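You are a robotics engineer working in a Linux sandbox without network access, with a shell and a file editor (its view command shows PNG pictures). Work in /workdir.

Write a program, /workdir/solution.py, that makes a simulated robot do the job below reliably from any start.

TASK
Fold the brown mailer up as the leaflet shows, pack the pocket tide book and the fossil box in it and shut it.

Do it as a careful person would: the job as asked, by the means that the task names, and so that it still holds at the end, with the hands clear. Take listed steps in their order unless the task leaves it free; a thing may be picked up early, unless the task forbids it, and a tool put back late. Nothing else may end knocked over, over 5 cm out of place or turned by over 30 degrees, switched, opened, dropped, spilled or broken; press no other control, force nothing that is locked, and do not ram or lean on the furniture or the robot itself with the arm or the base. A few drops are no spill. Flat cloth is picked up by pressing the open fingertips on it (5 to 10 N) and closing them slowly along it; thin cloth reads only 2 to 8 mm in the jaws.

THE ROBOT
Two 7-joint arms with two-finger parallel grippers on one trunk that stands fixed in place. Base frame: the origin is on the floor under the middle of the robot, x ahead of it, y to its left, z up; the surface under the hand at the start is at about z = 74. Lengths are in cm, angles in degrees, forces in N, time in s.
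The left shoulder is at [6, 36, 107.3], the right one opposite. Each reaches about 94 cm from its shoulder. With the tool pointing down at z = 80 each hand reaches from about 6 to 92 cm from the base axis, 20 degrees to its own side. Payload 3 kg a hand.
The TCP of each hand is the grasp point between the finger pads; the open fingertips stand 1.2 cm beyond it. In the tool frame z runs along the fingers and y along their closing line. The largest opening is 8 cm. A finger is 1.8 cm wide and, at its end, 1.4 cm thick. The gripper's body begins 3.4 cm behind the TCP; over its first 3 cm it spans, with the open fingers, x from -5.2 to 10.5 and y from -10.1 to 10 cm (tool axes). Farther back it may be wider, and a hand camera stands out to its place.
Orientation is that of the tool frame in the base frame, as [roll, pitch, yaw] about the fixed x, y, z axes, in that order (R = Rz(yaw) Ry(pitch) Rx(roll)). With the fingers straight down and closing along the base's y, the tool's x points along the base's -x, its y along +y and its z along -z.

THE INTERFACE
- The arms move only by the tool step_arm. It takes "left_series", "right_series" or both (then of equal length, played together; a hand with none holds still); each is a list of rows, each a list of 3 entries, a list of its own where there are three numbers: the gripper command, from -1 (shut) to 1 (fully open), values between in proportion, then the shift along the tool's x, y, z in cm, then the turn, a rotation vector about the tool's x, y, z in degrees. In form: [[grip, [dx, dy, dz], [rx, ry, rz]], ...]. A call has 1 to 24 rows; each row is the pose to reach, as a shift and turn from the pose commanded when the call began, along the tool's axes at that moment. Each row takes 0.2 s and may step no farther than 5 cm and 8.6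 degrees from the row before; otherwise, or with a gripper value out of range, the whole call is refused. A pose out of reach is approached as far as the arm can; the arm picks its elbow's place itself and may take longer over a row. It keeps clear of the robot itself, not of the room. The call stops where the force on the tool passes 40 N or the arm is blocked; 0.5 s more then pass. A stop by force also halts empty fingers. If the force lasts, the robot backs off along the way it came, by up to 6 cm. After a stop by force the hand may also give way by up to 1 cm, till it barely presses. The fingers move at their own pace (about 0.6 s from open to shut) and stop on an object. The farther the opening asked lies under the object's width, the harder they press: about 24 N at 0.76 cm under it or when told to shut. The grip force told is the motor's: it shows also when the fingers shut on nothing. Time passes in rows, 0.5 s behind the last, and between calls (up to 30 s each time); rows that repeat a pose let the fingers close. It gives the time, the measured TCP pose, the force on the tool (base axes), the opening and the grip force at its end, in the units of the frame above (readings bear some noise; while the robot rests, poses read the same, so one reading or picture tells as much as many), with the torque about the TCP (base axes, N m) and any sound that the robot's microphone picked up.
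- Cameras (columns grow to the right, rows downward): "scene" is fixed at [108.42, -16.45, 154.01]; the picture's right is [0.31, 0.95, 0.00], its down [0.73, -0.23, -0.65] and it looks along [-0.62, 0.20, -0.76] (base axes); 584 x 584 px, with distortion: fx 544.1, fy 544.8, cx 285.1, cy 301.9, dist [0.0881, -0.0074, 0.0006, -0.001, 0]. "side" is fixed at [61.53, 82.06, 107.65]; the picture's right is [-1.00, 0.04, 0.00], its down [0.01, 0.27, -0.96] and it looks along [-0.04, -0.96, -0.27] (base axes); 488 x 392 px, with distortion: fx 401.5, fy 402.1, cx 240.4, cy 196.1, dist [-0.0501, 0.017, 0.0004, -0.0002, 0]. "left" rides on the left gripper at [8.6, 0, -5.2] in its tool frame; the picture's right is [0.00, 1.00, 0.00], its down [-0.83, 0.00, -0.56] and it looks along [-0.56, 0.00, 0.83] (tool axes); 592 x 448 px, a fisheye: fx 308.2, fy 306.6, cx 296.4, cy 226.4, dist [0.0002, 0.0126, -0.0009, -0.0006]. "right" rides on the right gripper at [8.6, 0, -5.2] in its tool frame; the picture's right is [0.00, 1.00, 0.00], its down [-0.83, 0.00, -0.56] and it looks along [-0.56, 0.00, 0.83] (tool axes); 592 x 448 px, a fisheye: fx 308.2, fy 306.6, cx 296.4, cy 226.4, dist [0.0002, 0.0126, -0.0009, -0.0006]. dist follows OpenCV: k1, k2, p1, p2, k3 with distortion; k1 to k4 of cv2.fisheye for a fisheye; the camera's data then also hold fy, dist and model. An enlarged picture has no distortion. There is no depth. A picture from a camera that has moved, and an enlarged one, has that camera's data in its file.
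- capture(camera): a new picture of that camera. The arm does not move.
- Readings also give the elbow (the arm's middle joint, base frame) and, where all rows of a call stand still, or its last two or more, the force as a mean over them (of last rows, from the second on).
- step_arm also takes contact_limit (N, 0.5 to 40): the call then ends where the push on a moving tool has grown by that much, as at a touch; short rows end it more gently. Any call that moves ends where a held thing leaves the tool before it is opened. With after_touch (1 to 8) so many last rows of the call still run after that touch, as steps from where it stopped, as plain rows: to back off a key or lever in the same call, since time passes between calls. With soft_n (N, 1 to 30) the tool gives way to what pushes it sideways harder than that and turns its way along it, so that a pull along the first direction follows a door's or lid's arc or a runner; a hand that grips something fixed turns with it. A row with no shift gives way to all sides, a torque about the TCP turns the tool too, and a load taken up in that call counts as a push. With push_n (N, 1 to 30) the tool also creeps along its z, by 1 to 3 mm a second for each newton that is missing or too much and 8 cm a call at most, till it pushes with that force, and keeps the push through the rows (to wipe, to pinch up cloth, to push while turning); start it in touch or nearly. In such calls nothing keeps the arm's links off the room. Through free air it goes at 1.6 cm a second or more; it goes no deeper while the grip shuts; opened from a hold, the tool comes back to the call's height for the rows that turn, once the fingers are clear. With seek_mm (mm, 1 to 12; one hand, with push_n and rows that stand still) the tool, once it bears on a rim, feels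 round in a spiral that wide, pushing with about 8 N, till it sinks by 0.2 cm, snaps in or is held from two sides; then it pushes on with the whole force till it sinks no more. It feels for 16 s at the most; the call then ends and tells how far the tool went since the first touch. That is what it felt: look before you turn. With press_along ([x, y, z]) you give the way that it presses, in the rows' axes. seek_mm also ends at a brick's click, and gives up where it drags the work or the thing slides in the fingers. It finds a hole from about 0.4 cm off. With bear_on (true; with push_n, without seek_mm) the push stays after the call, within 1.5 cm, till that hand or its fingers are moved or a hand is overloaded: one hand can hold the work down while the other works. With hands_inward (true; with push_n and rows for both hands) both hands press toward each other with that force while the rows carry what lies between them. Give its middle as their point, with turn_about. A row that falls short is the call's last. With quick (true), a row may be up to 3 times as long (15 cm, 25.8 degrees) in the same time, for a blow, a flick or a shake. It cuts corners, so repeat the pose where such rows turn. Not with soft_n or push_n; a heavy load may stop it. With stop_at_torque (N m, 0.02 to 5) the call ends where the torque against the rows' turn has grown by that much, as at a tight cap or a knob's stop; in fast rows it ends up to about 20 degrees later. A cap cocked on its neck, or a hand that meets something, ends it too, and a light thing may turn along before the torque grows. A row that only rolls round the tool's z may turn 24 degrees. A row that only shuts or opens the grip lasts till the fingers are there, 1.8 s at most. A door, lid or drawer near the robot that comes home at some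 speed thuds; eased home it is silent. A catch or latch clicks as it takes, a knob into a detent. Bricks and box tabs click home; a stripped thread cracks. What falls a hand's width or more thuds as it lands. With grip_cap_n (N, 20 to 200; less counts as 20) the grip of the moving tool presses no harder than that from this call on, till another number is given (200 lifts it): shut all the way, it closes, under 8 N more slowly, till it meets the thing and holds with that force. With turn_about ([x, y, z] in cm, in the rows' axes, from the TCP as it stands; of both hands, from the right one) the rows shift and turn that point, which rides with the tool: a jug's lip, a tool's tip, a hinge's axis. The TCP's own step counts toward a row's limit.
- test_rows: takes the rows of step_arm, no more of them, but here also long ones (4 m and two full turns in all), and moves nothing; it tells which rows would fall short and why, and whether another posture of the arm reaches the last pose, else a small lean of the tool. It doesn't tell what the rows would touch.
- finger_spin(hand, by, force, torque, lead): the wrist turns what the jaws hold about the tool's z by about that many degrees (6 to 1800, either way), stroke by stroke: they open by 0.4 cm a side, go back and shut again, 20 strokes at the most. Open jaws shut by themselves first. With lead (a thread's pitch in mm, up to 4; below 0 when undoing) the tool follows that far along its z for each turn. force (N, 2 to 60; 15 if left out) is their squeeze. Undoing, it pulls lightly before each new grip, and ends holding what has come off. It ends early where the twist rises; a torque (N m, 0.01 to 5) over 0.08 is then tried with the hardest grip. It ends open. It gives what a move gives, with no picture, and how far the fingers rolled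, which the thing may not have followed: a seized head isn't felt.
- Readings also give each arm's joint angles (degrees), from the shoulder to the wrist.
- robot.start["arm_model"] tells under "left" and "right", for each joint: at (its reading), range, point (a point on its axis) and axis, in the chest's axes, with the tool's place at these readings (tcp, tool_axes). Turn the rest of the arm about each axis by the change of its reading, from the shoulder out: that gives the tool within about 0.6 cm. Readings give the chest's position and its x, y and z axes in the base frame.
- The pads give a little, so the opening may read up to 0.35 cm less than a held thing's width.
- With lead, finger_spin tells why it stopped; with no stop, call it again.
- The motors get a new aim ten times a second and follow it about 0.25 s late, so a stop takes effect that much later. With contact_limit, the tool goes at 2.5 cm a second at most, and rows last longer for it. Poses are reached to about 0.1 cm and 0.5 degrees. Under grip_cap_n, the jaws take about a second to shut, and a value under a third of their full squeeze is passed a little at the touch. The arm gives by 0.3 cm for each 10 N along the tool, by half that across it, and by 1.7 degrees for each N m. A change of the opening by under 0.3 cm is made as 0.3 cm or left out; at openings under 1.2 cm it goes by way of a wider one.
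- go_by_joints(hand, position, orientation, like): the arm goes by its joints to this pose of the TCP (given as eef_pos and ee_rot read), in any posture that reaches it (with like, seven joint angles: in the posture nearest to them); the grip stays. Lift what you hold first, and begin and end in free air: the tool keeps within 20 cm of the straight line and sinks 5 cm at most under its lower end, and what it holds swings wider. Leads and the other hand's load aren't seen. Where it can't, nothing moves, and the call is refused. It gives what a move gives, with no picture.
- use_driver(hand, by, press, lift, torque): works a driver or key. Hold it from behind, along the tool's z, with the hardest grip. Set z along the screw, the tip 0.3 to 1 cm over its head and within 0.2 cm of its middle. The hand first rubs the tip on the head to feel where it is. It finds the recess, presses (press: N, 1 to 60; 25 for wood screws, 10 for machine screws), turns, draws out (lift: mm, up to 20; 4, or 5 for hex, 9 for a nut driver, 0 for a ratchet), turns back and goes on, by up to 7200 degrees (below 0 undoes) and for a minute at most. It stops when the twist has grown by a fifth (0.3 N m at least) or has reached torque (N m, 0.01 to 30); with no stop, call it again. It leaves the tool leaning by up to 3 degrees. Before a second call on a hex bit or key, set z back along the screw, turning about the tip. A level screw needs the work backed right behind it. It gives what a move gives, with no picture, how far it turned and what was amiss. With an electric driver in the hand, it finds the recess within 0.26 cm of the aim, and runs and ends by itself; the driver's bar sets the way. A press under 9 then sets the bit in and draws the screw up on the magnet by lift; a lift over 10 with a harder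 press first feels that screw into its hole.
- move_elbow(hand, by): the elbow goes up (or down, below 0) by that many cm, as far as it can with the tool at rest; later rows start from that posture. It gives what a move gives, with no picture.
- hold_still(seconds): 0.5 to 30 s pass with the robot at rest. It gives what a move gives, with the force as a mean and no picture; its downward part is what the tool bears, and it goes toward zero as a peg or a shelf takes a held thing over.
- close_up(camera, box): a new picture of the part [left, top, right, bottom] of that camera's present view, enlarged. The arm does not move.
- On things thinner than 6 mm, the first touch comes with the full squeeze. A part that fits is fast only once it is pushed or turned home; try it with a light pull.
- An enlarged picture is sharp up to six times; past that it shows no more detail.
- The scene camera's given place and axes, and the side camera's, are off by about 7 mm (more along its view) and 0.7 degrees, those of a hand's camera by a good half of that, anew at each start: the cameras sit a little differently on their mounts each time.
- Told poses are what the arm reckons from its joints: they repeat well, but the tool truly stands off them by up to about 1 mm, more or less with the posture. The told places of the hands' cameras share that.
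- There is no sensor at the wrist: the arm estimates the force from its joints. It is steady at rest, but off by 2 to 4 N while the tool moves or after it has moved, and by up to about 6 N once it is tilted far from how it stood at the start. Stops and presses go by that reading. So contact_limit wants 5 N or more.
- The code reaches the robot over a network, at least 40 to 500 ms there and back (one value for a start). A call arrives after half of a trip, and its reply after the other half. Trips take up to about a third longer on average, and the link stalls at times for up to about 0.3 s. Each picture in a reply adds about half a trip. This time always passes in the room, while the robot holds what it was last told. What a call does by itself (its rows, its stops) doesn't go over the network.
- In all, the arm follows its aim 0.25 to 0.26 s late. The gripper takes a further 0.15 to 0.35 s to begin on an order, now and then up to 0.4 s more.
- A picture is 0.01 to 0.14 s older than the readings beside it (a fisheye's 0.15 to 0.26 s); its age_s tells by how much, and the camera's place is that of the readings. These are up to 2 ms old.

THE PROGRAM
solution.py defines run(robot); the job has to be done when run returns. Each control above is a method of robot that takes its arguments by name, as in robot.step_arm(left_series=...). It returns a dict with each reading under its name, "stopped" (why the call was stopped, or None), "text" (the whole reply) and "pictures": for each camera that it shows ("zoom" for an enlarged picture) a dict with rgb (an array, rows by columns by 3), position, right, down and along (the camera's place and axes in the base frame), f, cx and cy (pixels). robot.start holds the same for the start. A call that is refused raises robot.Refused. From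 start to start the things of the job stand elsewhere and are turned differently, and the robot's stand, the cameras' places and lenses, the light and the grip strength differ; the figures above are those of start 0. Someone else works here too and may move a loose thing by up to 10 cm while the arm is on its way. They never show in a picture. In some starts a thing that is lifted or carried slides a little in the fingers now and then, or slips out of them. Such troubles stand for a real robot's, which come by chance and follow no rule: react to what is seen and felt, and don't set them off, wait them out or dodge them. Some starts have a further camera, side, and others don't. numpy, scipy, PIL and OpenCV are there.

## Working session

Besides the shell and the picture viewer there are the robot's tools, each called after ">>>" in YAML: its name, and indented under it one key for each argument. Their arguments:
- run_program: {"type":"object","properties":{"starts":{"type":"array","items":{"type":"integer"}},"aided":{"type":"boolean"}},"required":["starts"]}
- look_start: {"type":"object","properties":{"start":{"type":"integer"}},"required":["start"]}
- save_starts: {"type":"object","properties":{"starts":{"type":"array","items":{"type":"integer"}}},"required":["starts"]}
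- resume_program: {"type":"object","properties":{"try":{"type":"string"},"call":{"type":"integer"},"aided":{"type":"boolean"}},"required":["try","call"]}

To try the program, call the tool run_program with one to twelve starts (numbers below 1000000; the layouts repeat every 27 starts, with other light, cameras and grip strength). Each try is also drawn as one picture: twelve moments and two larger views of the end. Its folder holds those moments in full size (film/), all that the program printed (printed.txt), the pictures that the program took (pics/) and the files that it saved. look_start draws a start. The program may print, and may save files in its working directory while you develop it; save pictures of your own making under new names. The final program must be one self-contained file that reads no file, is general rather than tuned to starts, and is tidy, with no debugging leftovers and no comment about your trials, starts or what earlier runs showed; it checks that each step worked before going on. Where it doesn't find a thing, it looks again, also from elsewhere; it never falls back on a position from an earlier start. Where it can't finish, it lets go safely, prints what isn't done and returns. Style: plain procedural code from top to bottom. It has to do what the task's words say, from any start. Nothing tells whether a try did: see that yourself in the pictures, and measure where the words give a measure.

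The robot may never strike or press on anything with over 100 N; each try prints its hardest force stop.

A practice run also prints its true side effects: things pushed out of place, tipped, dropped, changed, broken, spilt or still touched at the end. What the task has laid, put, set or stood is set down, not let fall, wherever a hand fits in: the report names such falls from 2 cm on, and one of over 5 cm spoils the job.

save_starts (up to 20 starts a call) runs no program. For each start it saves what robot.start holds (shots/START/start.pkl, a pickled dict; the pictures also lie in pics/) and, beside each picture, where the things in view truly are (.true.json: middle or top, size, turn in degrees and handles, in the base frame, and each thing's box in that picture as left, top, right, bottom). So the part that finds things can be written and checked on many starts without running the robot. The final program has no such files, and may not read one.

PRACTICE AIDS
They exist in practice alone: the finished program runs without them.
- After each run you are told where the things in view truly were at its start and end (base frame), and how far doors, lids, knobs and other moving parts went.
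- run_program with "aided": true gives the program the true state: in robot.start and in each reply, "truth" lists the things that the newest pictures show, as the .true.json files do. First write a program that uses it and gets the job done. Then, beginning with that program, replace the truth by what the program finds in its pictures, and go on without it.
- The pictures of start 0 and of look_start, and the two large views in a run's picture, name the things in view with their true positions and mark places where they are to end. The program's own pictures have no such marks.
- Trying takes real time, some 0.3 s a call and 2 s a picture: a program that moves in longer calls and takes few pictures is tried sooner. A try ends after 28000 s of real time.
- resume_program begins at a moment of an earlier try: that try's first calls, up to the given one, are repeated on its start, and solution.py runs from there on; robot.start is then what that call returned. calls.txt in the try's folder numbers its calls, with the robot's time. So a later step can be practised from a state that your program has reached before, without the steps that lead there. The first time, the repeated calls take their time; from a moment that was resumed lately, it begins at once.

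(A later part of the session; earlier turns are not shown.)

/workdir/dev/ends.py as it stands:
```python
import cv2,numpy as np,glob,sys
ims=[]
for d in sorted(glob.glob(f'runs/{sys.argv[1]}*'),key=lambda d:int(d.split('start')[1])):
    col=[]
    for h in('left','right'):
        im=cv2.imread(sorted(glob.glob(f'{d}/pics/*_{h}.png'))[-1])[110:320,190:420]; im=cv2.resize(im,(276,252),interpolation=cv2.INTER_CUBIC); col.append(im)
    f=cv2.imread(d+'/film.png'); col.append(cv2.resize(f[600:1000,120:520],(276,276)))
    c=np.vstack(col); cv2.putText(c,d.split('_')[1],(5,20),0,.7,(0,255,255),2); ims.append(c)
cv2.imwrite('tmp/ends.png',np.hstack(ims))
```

View /workdir/tmp/ends.png

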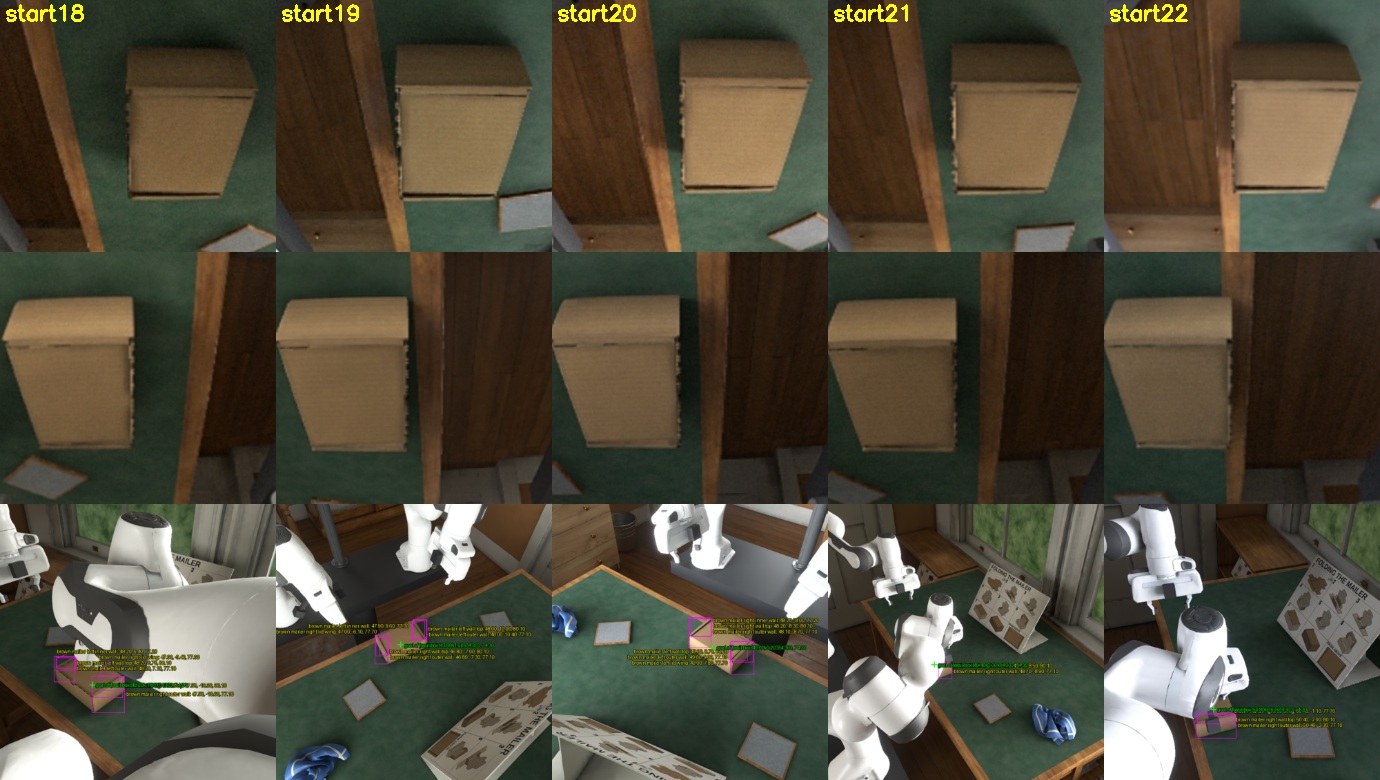

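>>> run_program:
  starts: [23,24,25,26,4242]

```text
start 23: the program ran to its end; ended at 983 s after 513 calls; force stops 0; side effects: none; picture: runs/090_start23/film.png
truly, at the start (base frame, cm): brown mailer middle [56.0, 0.8, 74.1], turned -90.0 degrees; pocket tide book middle [69.1, 28.5, 75.6], turned 43.0 degrees; brown mailer inside top [56.4, 0.8, 74.3], turned -90.0 degrees; fossil box middle [60.8, -31.4, 75.6], turned 72.0 degrees; brown mailer left inner wall middle [56.1, 19.2, 74.1], turned to 0.0 degrees (shut 90.0, open 0.0); loan board middle [69.1, 28.5, 74.4], turned -41.0 degrees; brown mailer left wall top middle [56.1, 15.9, 74.1], turned to 0.0 degrees (shut 90.0, open 0.0); brown mailer left outer wall middle [56.1, 12.6, 74.1], turned to -0.0 degrees (shut 90.0, open 0.0); brown mailer left back ear middle [64.5, 11.8, 74.1], turned to 0.0 degrees (shut 90.0, open 0.0); brown mailer left front ear middle [47.6, 11.8, 74.1], turned to -0.0 degrees (shut 90.0, open 0.0); brown mailer left lid wing middle [73.2, 10.7, 74.1], turned to 0.0 degrees (shut 90.0, open 0.0); brown mailer right inner wall middle [56.0, -17.5, 74.1], turned to 0.0 degrees (shut 90.0, open 0.0); brown mailer right front ear middle [47.6, -10.1, 74.1], turned to -0.0 degrees (shut 90.0, open 0.0); brown mailer right wall top middle [56.0, -14.2, 74.1], turned to 0.0 degrees (shut 90.0, open 0.0); brown mailer right outer wall middle [56.0, -11.0, 74.1], turned to -0.0 degrees (shut 90.0, open 0.0); loan board middle [60.8, -31.4, 74.4], turned -25.0 degrees
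truly, at the end (base frame, cm): brown mailer middle [48.6, -0.2, 74.1], turned -94.0 degrees; pocket tide book middle [48.9, 2.6, 75.1], turned 177.0 degrees; brown mailer inside top [49.0, -0.3, 74.3], turned -94.0 degrees; fossil box middle [48.5, -3.2, 75.1], turned -3.0 degrees; brown mailer right wall top middle [48.1, -8.7, 80.1], turned to 81.5 degrees (shut 90.0, open 0.0); brown mailer left wall top middle [49.2, 8.3, 80.1], turned to 80.9 degrees (shut 90.0, open 0.0); brown mailer right front ear middle [44.9, -8.5, 77.0], turned to 89.5 degrees (shut 90.0, open 0.0); brown mailer left front ear middle [46.0, 8.5, 77.0], turned to 89.5 degrees (shut 90.0, open 0.0); brown mailer right outer wall middle [48.0, -9.1, 77.1], turned to 89.6 degrees (shut 90.0, open 0.0); brown mailer left outer wall middle [49.2, 8.6, 77.1], turned to 89.6 degrees (shut 90.0, open 0.0); brown mailer left lid wing middle [49.2, 7.4, 77.7], turned to 90.7 degrees (shut 90.0, open 0.0); brown mailer right lid wing middle [48.2, -7.8, 77.7], turned to 92.4 degrees (shut 90.0, open 0.0); brown mailer right inner wall middle [48.1, -8.4, 77.3], turned to 97.8 degrees (shut 90.0, open 0.0); brown mailer left inner wall middle [49.2, 7.9, 77.3], turned to 98.3 degrees (shut 90.0, open 0.0); brown mailer right back ear middle [51.2, -8.9, 76.9], turned to 89.5 degrees (shut 90.0, open 0.0); brown mailer left back ear middle [52.3, 8.0, 76.9], turned to 89.5 degrees (shut 90.0, open 0.0)
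truly, parts that move: brown mailer left inner wall turns from 90 (shut) to 0 (open) degrees: 0 at the start, 0 to 110 on the way, 98.3 at the end; brown mailer left wall top turns from 90 (shut) to 0 (open) degrees: 0 at the start, -0.4 to 99 on the way, 80.9 at the end; brown mailer left outer wall turns from 90 (shut) to 0 (open) degrees: -0 at the start, -0 to 90.5 on the way, 89.6 at the end; brown mailer left back ear turns from 90 (shut) to 0 (open) degrees: 0 at the start, -44 to 163.3 on the way, 89.5 at the end; brown mailer left front ear turns from 90 (shut) to 0 (open) degrees: -0 at the start, -26.4 to 170 on the way, 89.5 at the end; brown mailer left lid wing turns from 90 (shut) to 0 (open) degrees: 0 at the start, 0 to 166.3 on the way, 90.7 at the end; brown mailer right inner wall turns from 90 (shut) to 0 (open) degrees: 0 at the start, 0 to 108 on the way, 97.8 at the end; brown mailer right front ear turns from 90 (shut) to 0 (open) degrees: -0 at the start, -26.4 to 172 on the way, 89.5 at the end
The mailer is folded, packed and shut.

start 24: the program ran to its end; ended at 1047 s after 499 calls; force stops 0; side effects: none; picture: runs/090_start24/film.png
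truly, at the start (base frame, cm): brown mailer middle [59.8, 12.9, 74.1], turned -99.0 degrees; pocket tide book middle [71.8, 38.1, 75.6], turned -69.0 degrees; brown mailer inside top [60.2, 12.8, 74.3], turned -99.0 degrees; fossil box middle [73.2, -15.8, 75.6], turned 46.0 degrees; brown mailer right inner wall middle [57.0, -5.3, 74.1], turned to 0.0 degrees (shut 90.0, open 0.0); brown mailer right wall top middle [57.5, -2.1, 74.1], turned to 0.0 degrees (shut 90.0, open 0.0); brown mailer right outer wall middle [58.0, 1.2, 74.1], turned to -0.0 degrees (shut 90.0, open 0.0); brown mailer right front ear middle [49.8, 3.3, 74.1], turned to -0.0 degrees (shut 90.0, open 0.0); loan board middle [73.2, -15.8, 74.4], turned -51.0 degrees; brown mailer right back ear middle [66.5, 0.7, 74.1], turned to 0.0 degrees (shut 90.0, open 0.0); brown mailer front wall middle [51.3, 14.1, 74.1], turned to 0.0 degrees (shut 90.0, open 0.0); brown mailer right lid wing middle [75.2, 0.5, 74.1], turned to 0.0 degrees (shut 90.0, open 0.0); brown mailer back wall middle [68.3, 11.5, 74.1], turned to -0.0 degrees (shut 90.0, open 0.0)
truly, at the end (base frame, cm): brown mailer middle [49.3, 3.4, 74.1], turned -91.0 degrees; pocket tide book middle [49.4, 6.1, 75.1], turned 0.0 degrees; brown mailer inside top [49.7, 3.4, 74.3], turned -91.0 degrees; fossil box middle [49.3, 0.6, 75.1], turned 0.0 degrees; brown mailer right wall top middle [49.2, -5.1, 80.1], turned to 80.7 degrees (shut 90.0, open 0.0); brown mailer left wall top middle [49.4, 11.9, 80.1], turned to 80.8 degrees (shut 90.0, open 0.0); brown mailer right front ear middle [46.0, -5.1, 77.0], turned to 89.5 degrees (shut 90.0, open 0.0); brown mailer left front ear middle [46.2, 11.9, 77.0], turned to 89.5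 degrees (shut 90.0, open 0.0); brown mailer right outer wall middle [49.2, -5.5, 77.1], turned to 89.6 degrees (shut 90.0, open 0.0); brown mailer right lid wing middle [49.3, -4.2, 77.7], turned to 92.9 degrees (shut 90.0, open 0.0); brown mailer left outer wall middle [49.4, 12.2, 77.1], turned to 89.6 degrees (shut 90.0, open 0.0); brown mailer left lid wing middle [49.4, 11.0, 77.7], turned to 92.9 degrees (shut 90.0, open 0.0); brown mailer right inner wall middle [49.2, -4.8, 77.3], turned to 98.5 degrees (shut 90.0, open 0.0); brown mailer left inner wall middle [49.4, 11.5, 77.3], turned to 98.4 degrees (shut 90.0, open 0.0); brown mailer right back ear middle [52.3, -5.2, 76.9], turned to 89.5 degrees (shut 90.0, open 0.0); brown mailer left back ear middle [52.5, 11.9, 76.9], turned to 89.5 degrees (shut 90.0, open 0.0)
truly, parts that move: brown mailer right inner wall turns from 90 (shut) to 0 (open) degrees: 0 at the start, 0 to 109.3 on the way, 98.5 at the end; brown mailer right wall top turns from 90 (shut) to 0 (open) degrees: 0 at the start, -0.4 to 99.1 on the way, 80.7 at the end; brown mailer right outer wall turns from 90 (shut) to 0 (open) degrees: -0 at the start, -3.2 to 90.5 on the way, 89.6 at the end; brown mailer right front ear turns from 90 (shut) to 0 (open) degrees: -0 at the start, -27.8 to 171.8 on the way, 89.5 at the end; brown mailer right back ear turns from 90 (shut) to 0 (open) degrees: 0 at the start, -57.5 to 167.8 on the way, 89.5 at the end; brown mailer front wall turns from 90 (shut) to 0 (open) degrees: 0 at the start, 0 to 148.3 on the way, 89.3 at the end; brown mailer right lid wing turns from 90 (shut) to 0 (open) degrees: 0 at the start, 0 to 166.7 on the way, 92.9 at the end; brown mailer back wall turns from 90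 (shut) to 0 (open) degrees: -0 at the start, -0 to 155.8 on the way, 91.2 at the end
The mailer is folded, packed and shut.

start 25: the program ran to its end; ended at 983 s after 522 calls; force stops 0; side effects: none; picture: runs/090_start25/film.png
truly, at the start (base frame, cm): brown mailer middle [62.5, 11.0, 74.1], turned -178.0 degrees; pocket tide book middle [74.6, 40.0, 75.6], turned -45.0 degrees; brown mailer inside top [62.5, 10.6, 74.3], turned -178.0 degrees; fossil box middle [63.9, -26.7, 75.6], turned 62.0 degrees; brown mailer tuck flap middle [63.2, -14.1, 74.1], turned to -0.0 degrees (shut 90.0, open 0.0); brown mailer lid middle [63.0, -6.1, 74.1], turned to -0.0 degrees (shut 90.0, open 0.0); loan board middle [63.9, -26.7, 74.4], turned -35.0 degrees; brown mailer right lid wing middle [53.1, -6.4, 74.1], turned to 0.0 degrees (shut 90.0, open 0.0); brown mailer left lid wing middle [72.8, -5.9, 74.1], turned to 0.0 degrees (shut 90.0, open 0.0); brown mailer back wall middle [62.7, 2.3, 74.1], turned to -0.0 degrees (shut 90.0, open 0.0); brown mailer right back ear middle [51.7, 2.2, 74.1], turned to 0.0 degrees (shut 90.0, open 0.0); brown mailer front wall middle [62.2, 19.5, 74.1], turned to 0.0 degrees (shut 90.0, open 0.0); brown mailer left back ear middle [73.7, 2.8, 74.1], turned to 0.0 degrees (shut 90.0, open 0.0); brown mailer right front ear middle [51.3, 19.1, 74.1], turned to -0.0 degrees (shut 90.0, open 0.0); brown mailer left front ear middle [73.2, 19.7, 74.1], turned to -0.0 degrees (shut 90.0, open 0.0); loan board middle [74.6, 40.0, 74.4], turned -129.0 degrees
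truly, at the end (base frame, cm): brown mailer middle [49.5, 0.6, 74.1], turned -94.0 degrees; pocket tide book middle [49.8, 3.4, 75.1], turned -5.0 degrees; brown mailer inside top [49.9, 0.6, 74.3], turned -94.0 degrees; fossil box middle [49.3, -2.0, 75.1], turned -4.0 degrees; brown mailer left wall top middle [50.1, 9.1, 80.1], turned to 81.0 degrees (shut 90.0, open 0.0); brown mailer right wall top middle [48.9, -7.8, 80.1], turned to 80.1 degrees (shut 90.0, open 0.0); brown mailer left front ear middle [47.0, 9.4, 77.0], turned to 89.5 degrees (shut 90.0, open 0.0); brown mailer right front ear middle [45.7, -7.6, 77.0], turned to 89.5 degrees (shut 90.0, open 0.0); brown mailer left outer wall middle [50.2, 9.5, 77.1], turned to 89.6 degrees (shut 90.0, open 0.0); brown mailer left lid wing middle [50.1, 8.3, 77.7], turned to 91.5 degrees (shut 90.0, open 0.0); brown mailer right outer wall middle [48.9, -8.2, 77.1], turned to 89.6 degrees (shut 90.0, open 0.0); brown mailer right lid wing middle [49.0, -7.0, 77.6], turned to 90.7 degrees (shut 90.0, open 0.0); brown mailer left inner wall middle [50.1, 8.8, 77.3], turned to 98.2 degrees (shut 90.0, open 0.0); brown mailer right inner wall middle [48.9, -7.5, 77.3], turned to 99.1 degrees (shut 90.0, open 0.0); brown mailer left back ear middle [53.2, 8.9, 76.9], turned to 89.5 degrees (shut 90.0, open 0.0); brown mailer right back ear middle [52.0, -8.1, 76.9], turned to 89.5 degrees (shut 90.0, open 0.0)
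truly, parts that move: brown mailer tuck flap turns from 90 (shut) to 0 (open) degrees: -0 at the start, -0 to 132.9 on the way, 88.3 at the end; brown mailer lid turns from 90 (shut) to 0 (open) degrees: -0 at the start, -2.1 to 91.3 on the way, 91.2 at the end; brown mailer right lid wing turns from 90 (shut) to 0 (open) degrees: 0 at the start, 0 to 165.3 on the way, 90.7 at the end; brown mailer left lid wing turns from 90 (shut) to 0 (open) degrees: 0 at the start, 0 to 167.2 on the way, 91.5 at the end; brown mailer back wall turns from 90 (shut) to 0 (open) degrees: -0 at the start, -0 to 152.4 on the way, 91.2 at the end; brown mailer right back ear turns from 90 (shut) to 0 (open) degrees: 0 at the start, -45.2 to 171.5 on the way, 89.5 at the end; brown mailer front wall turns from 90 (shut) to 0 (open) degrees: 0 at the start, 0 to 148.5 on the way, 89.3 at the end; brown mailer left back ear turns from 90 (shut) to 0 (open) degrees: 0 at the start, -45.2 to 165.3 on the way, 89.5 at the end
The mailer is folded, packed and shut.

start 26: the program ran to its end; ended at 1016 s after 514 calls; force stops 0; side effects: none; picture: runs/090_start26/film.png
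truly, at the start (base frame, cm): brown mailer middle [50.1, -1.3, 74.1], turned -98.0 degrees; pocket tide book middle [65.5, 27.2, 75.6], turned 0.0 degrees; brown mailer inside top [50.5, -1.4, 74.3], turned -98.0 degrees; fossil box middle [61.4, -27.2, 75.6], turned 153.0 degrees; brown mailer left inner wall middle [52.7, 16.8, 74.1], turned to 0.0 degrees (shut 90.0, open 0.0); brown mailer left wall top middle [52.2, 13.6, 74.1], turned to 0.0 degrees (shut 90.0, open 0.0); brown mailer left front ear middle [43.3, 10.7, 74.1], turned to -0.0 degrees (shut 90.0, open 0.0); brown mailer left outer wall middle [51.8, 10.3, 74.1], turned to -0.0 degrees (shut 90.0, open 0.0); brown mailer left back ear middle [60.0, 8.3, 74.1], turned to 0.0 degrees (shut 90.0, open 0.0); loan board middle [65.5, 27.2, 74.4], turned -84.0 degrees; brown mailer front wall middle [41.6, -0.1, 74.1], turned to 0.0 degrees (shut 90.0, open 0.0); loan board middle [61.4, -27.2, 74.4], turned 56.0 degrees; brown mailer right inner wall middle [47.5, -19.5, 74.1], turned to 0.0 degrees (shut 90.0, open 0.0); brown mailer right wall top middle [48.0, -16.3, 74.1], turned to 0.0 degrees (shut 90.0, open 0.0); brown mailer right back ear middle [56.9, -13.4, 74.1], turned to 0.0 degrees (shut 90.0, open 0.0); brown mailer back wall middle [58.6, -2.6, 74.1], turned to -0.0 degrees (shut 90.0, open 0.0)
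truly, at the end (base frame, cm): brown mailer middle [49.1, 0.2, 74.1], turned -93.0 degrees; pocket tide book middle [49.1, 3.0, 75.1], turned -2.0 degrees; brown mailer inside top [49.5, 0.2, 74.3], turned -93.0 degrees; fossil box middle [48.8, -2.8, 75.1], turned 177.0 degrees; brown mailer right wall top middle [48.7, -8.3, 80.1], turned to 80.6 degrees (shut 90.0, open 0.0); brown mailer left wall top middle [49.5, 8.7, 80.1], turned to 80.8 degrees (shut 90.0, open 0.0); brown mailer right front ear middle [45.5, -8.2, 77.0], turned to 89.5 degrees (shut 90.0, open 0.0); brown mailer left front ear middle [46.3, 8.8, 77.0], turned to 89.5 degrees (shut 90.0, open 0.0); brown mailer right outer wall middle [48.7, -8.6, 77.1], turned to 89.6 degrees (shut 90.0, open 0.0); brown mailer right lid wing middle [48.8, -7.4, 77.7], turned to 92.2 degrees (shut 90.0, open 0.0); brown mailer left outer wall middle [49.5, 9.0, 77.1], turned to 89.6 degrees (shut 90.0, open 0.0); brown mailer right inner wall middle [48.7, -7.9, 77.3], turned to 98.6 degrees (shut 90.0, open 0.0); brown mailer left lid wing middle [49.5, 7.8, 77.7], turned to 91.7 degrees (shut 90.0, open 0.0); brown mailer left inner wall middle [49.4, 8.3, 77.3], turned to 98.4 degrees (shut 90.0, open 0.0); brown mailer right back ear middle [51.8, -8.5, 76.9], turned to 89.5 degrees (shut 90.0, open 0.0); brown mailer left back ear middle [52.6, 8.6, 76.9], turned to 89.5 degrees (shut 90.0, open 0.0)
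truly, parts that move: brown mailer left inner wall turns from 90 (shut) to 0 (open) degrees: 0 at the start, 0 to 108.4 on the way, 98.4 at the end; brown mailer left wall top turns from 90 (shut) to 0 (open) degrees: 0 at the start, -0.4 to 99 on the way, 80.8 at the end; brown mailer left front ear turns from 90 (shut) to 0 (open) degrees: -0 at the start, -30 to 169.7 on the way, 89.5 at the end; brown mailer left outer wall turns from 90 (shut) to 0 (open) degrees: -0 at the start, -0.1 to 90.5 on the way, 89.6 at the end; brown mailer left back ear turns from 90 (shut) to 0 (open) degrees: 0 at the start, -44.3 to 165.9 on the way, 89.5 at the end; brown mailer front wall turns from 90 (shut) to 0 (open) degrees: 0 at the start, 0 to 149 on the way, 89.4 at the end; brown mailer right inner wall turns from 90 (shut) to 0 (open) degrees: 0 at the start, 0 to 110.2 on the way, 98.6 at the end; brown mailer right wall top turns from 90 (shut) to 0 (open) degrees: 0 at the start, -0.4 to 98.9 on the way, 80.6 at the end
The mailer is folded, packed and shut.

start 4242: the program ran to its end; ended at 1105 s after 560 calls; force stops 0; side effects: none; picture: runs/090_start4242/film.png
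truly, at the start (base frame, cm): brown mailer middle [70.6, 2.2, 74.1], turned 84.0 degrees; pocket tide book middle [72.7, 40.8, 75.6], turned 125.0 degrees; brown mailer inside top [70.2, 2.3, 74.3], turned 84.0 degrees; fossil box middle [70.3, -26.4, 75.6], turned 13.0 degrees; brown mailer left inner wall middle [68.7, -16.0, 74.1], turned to 0.0 degrees (shut 90.0, open 0.0); loan board middle [70.3, -26.4, 74.4], turned -84.0 degrees; brown mailer left wall top middle [69.0, -12.8, 74.1], turned to 0.0 degrees (shut 90.0, open 0.0); brown mailer left outer wall middle [69.4, -9.5, 74.1], turned to -0.0 degrees (shut 90.0, open 0.0); brown mailer left back ear middle [61.0, -7.8, 74.1], turned to 0.0 degrees (shut 90.0, open 0.0); brown mailer left front ear middle [77.9, -9.6, 74.1], turned to -0.0 degrees (shut 90.0, open 0.0); brown mailer left lid wing middle [52.5, -5.8, 74.1], turned to 0.0 degrees (shut 90.0, open 0.0); brown mailer back wall middle [62.0, 3.1, 74.1], turned to -0.0 degrees (shut 90.0, open 0.0); brown mailer front wall middle [79.1, 1.3, 74.1], turned to 0.0 degrees (shut 90.0, open 0.0); brown mailer lid middle [53.6, 4.0, 74.1], turned to -0.0 degrees (shut 90.0, open 0.0); brown mailer right lid wing middle [54.6, 13.8, 74.1], turned to 0.0 degrees (shut 90.0, open 0.0); duster middle [79.7, -44.6, 76.3], its own corners [[85.3, -43.7, 74.1], [80.1, -53.4, 74.7], [75.6, -53.2, 74.1], [81.3, -33.8, 74.9]], 19% lying open
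truly, at the end (base frame, cm): brown mailer middle [50.5, 0.3, 74.1], turned -90.0 degrees; pocket tide book middle [50.7, 3.0, 75.1], turned 179.0 degrees; brown mailer inside top [50.9, 0.3, 74.3], turned -90.0 degrees; fossil box middle [50.5, -2.6, 75.1], turned 0.0 degrees; brown mailer left wall top middle [50.6, 8.8, 80.1], turned to 81.2 degrees (shut 90.0, open 0.0); brown mailer right wall top middle [50.4, -8.2, 80.1], turned to 80.9 degrees (shut 90.0, open 0.0); brown mailer left front ear middle [47.4, 8.8, 77.0], turned to 89.5 degrees (shut 90.0, open 0.0); brown mailer right front ear middle [47.2, -8.2, 77.0], turned to 89.5 degrees (shut 90.0, open 0.0); brown mailer left outer wall middle [50.6, 9.1, 77.1], turned to 89.6 degrees (shut 90.0, open 0.0); brown mailer left lid wing middle [50.6, 7.9, 77.7], turned to 91.0 degrees (shut 90.0, open 0.0); brown mailer right outer wall middle [50.4, -8.6, 77.1], turned to 89.6 degrees (shut 90.0, open 0.0); brown mailer left inner wall middle [50.5, 8.4, 77.3], turned to 98.0 degrees (shut 90.0, open 0.0); brown mailer right lid wing middle [50.5, -7.4, 77.6], turned to 91.1 degrees (shut 90.0, open 0.0); brown mailer right inner wall middle [50.4, -7.9, 77.3], turned to 98.3 degrees (shut 90.0, open 0.0); brown mailer left back ear middle [53.7, 8.8, 76.9], turned to 89.5 degrees (shut 90.0, open 0.0); brown mailer right back ear middle [53.5, -8.3, 76.9], turned to 89.5 degrees (shut 90.0, open 0.0)
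truly, parts that move: brown mailer left inner wall turns from 90 (shut) to 0 (open) degrees: 0 at the start, 0 to 108.9 on the way, 98 at the end; brown mailer left wall top turns from 90 (shut) to 0 (open) degrees: 0 at the start, -0.4 to 98.9 on the way, 81.2 at the end; brown mailer left outer wall turns from 90 (shut) to 0 (open) degrees: -0 at the start, -0 to 90.5 on the way, 89.6 at the end; brown mailer left back ear turns from 90 (shut) to 0 (open) degrees: 0 at the start, -45.7 to 164.4 on the way, 89.5 at the end; brown mailer left front ear turns from 90 (shut) to 0 (open) degrees: -0 at the start, -27.8 to 171.7 on the way, 89.5 at the end; brown mailer left lid wing turns from 90 (shut) to 0 (open) degrees: 0 at the start, 0 to 165.4 on the way, 91 at the end; brown mailer back wall turns from 90 (shut) to 0 (open) degrees: -0 at the start, -0 to 152.5 on the way, 91.3 at the end; brown mailer front wall turns from 90 (shut) to 0 (open) degrees: 0 at the start, 0 to 148.3 on the way, 89.3 at the end
The mailer is folded, packed and shut.
```

```bash
cd /workdir && python3 dev/ends.py 090; cat runs/090*/printed.txt; cmp solution.py runs/090_start4242/solution.py && cmp solution.py runs/089_start18/solution.py && echo same; grep -n -i -E "#.*(start [0-9]|run [0-9]|trial|earlier|debug)" solution.py; grep -n "print(" solution.py
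```

```text
The mailer is folded, packed and shut.
The mailer is folded, packed and shut.
The mailer is folded, packed and shut.
The mailer is folded, packed and shut.
The mailer is folded, packed and shut.
same
1382:        print(f'Trying to {what}: {setback}.')
1456:        print('The mailer is folded, packed and shut.')
1459:        print(f'Stopped: {setback}. Not done: {left}.')
```

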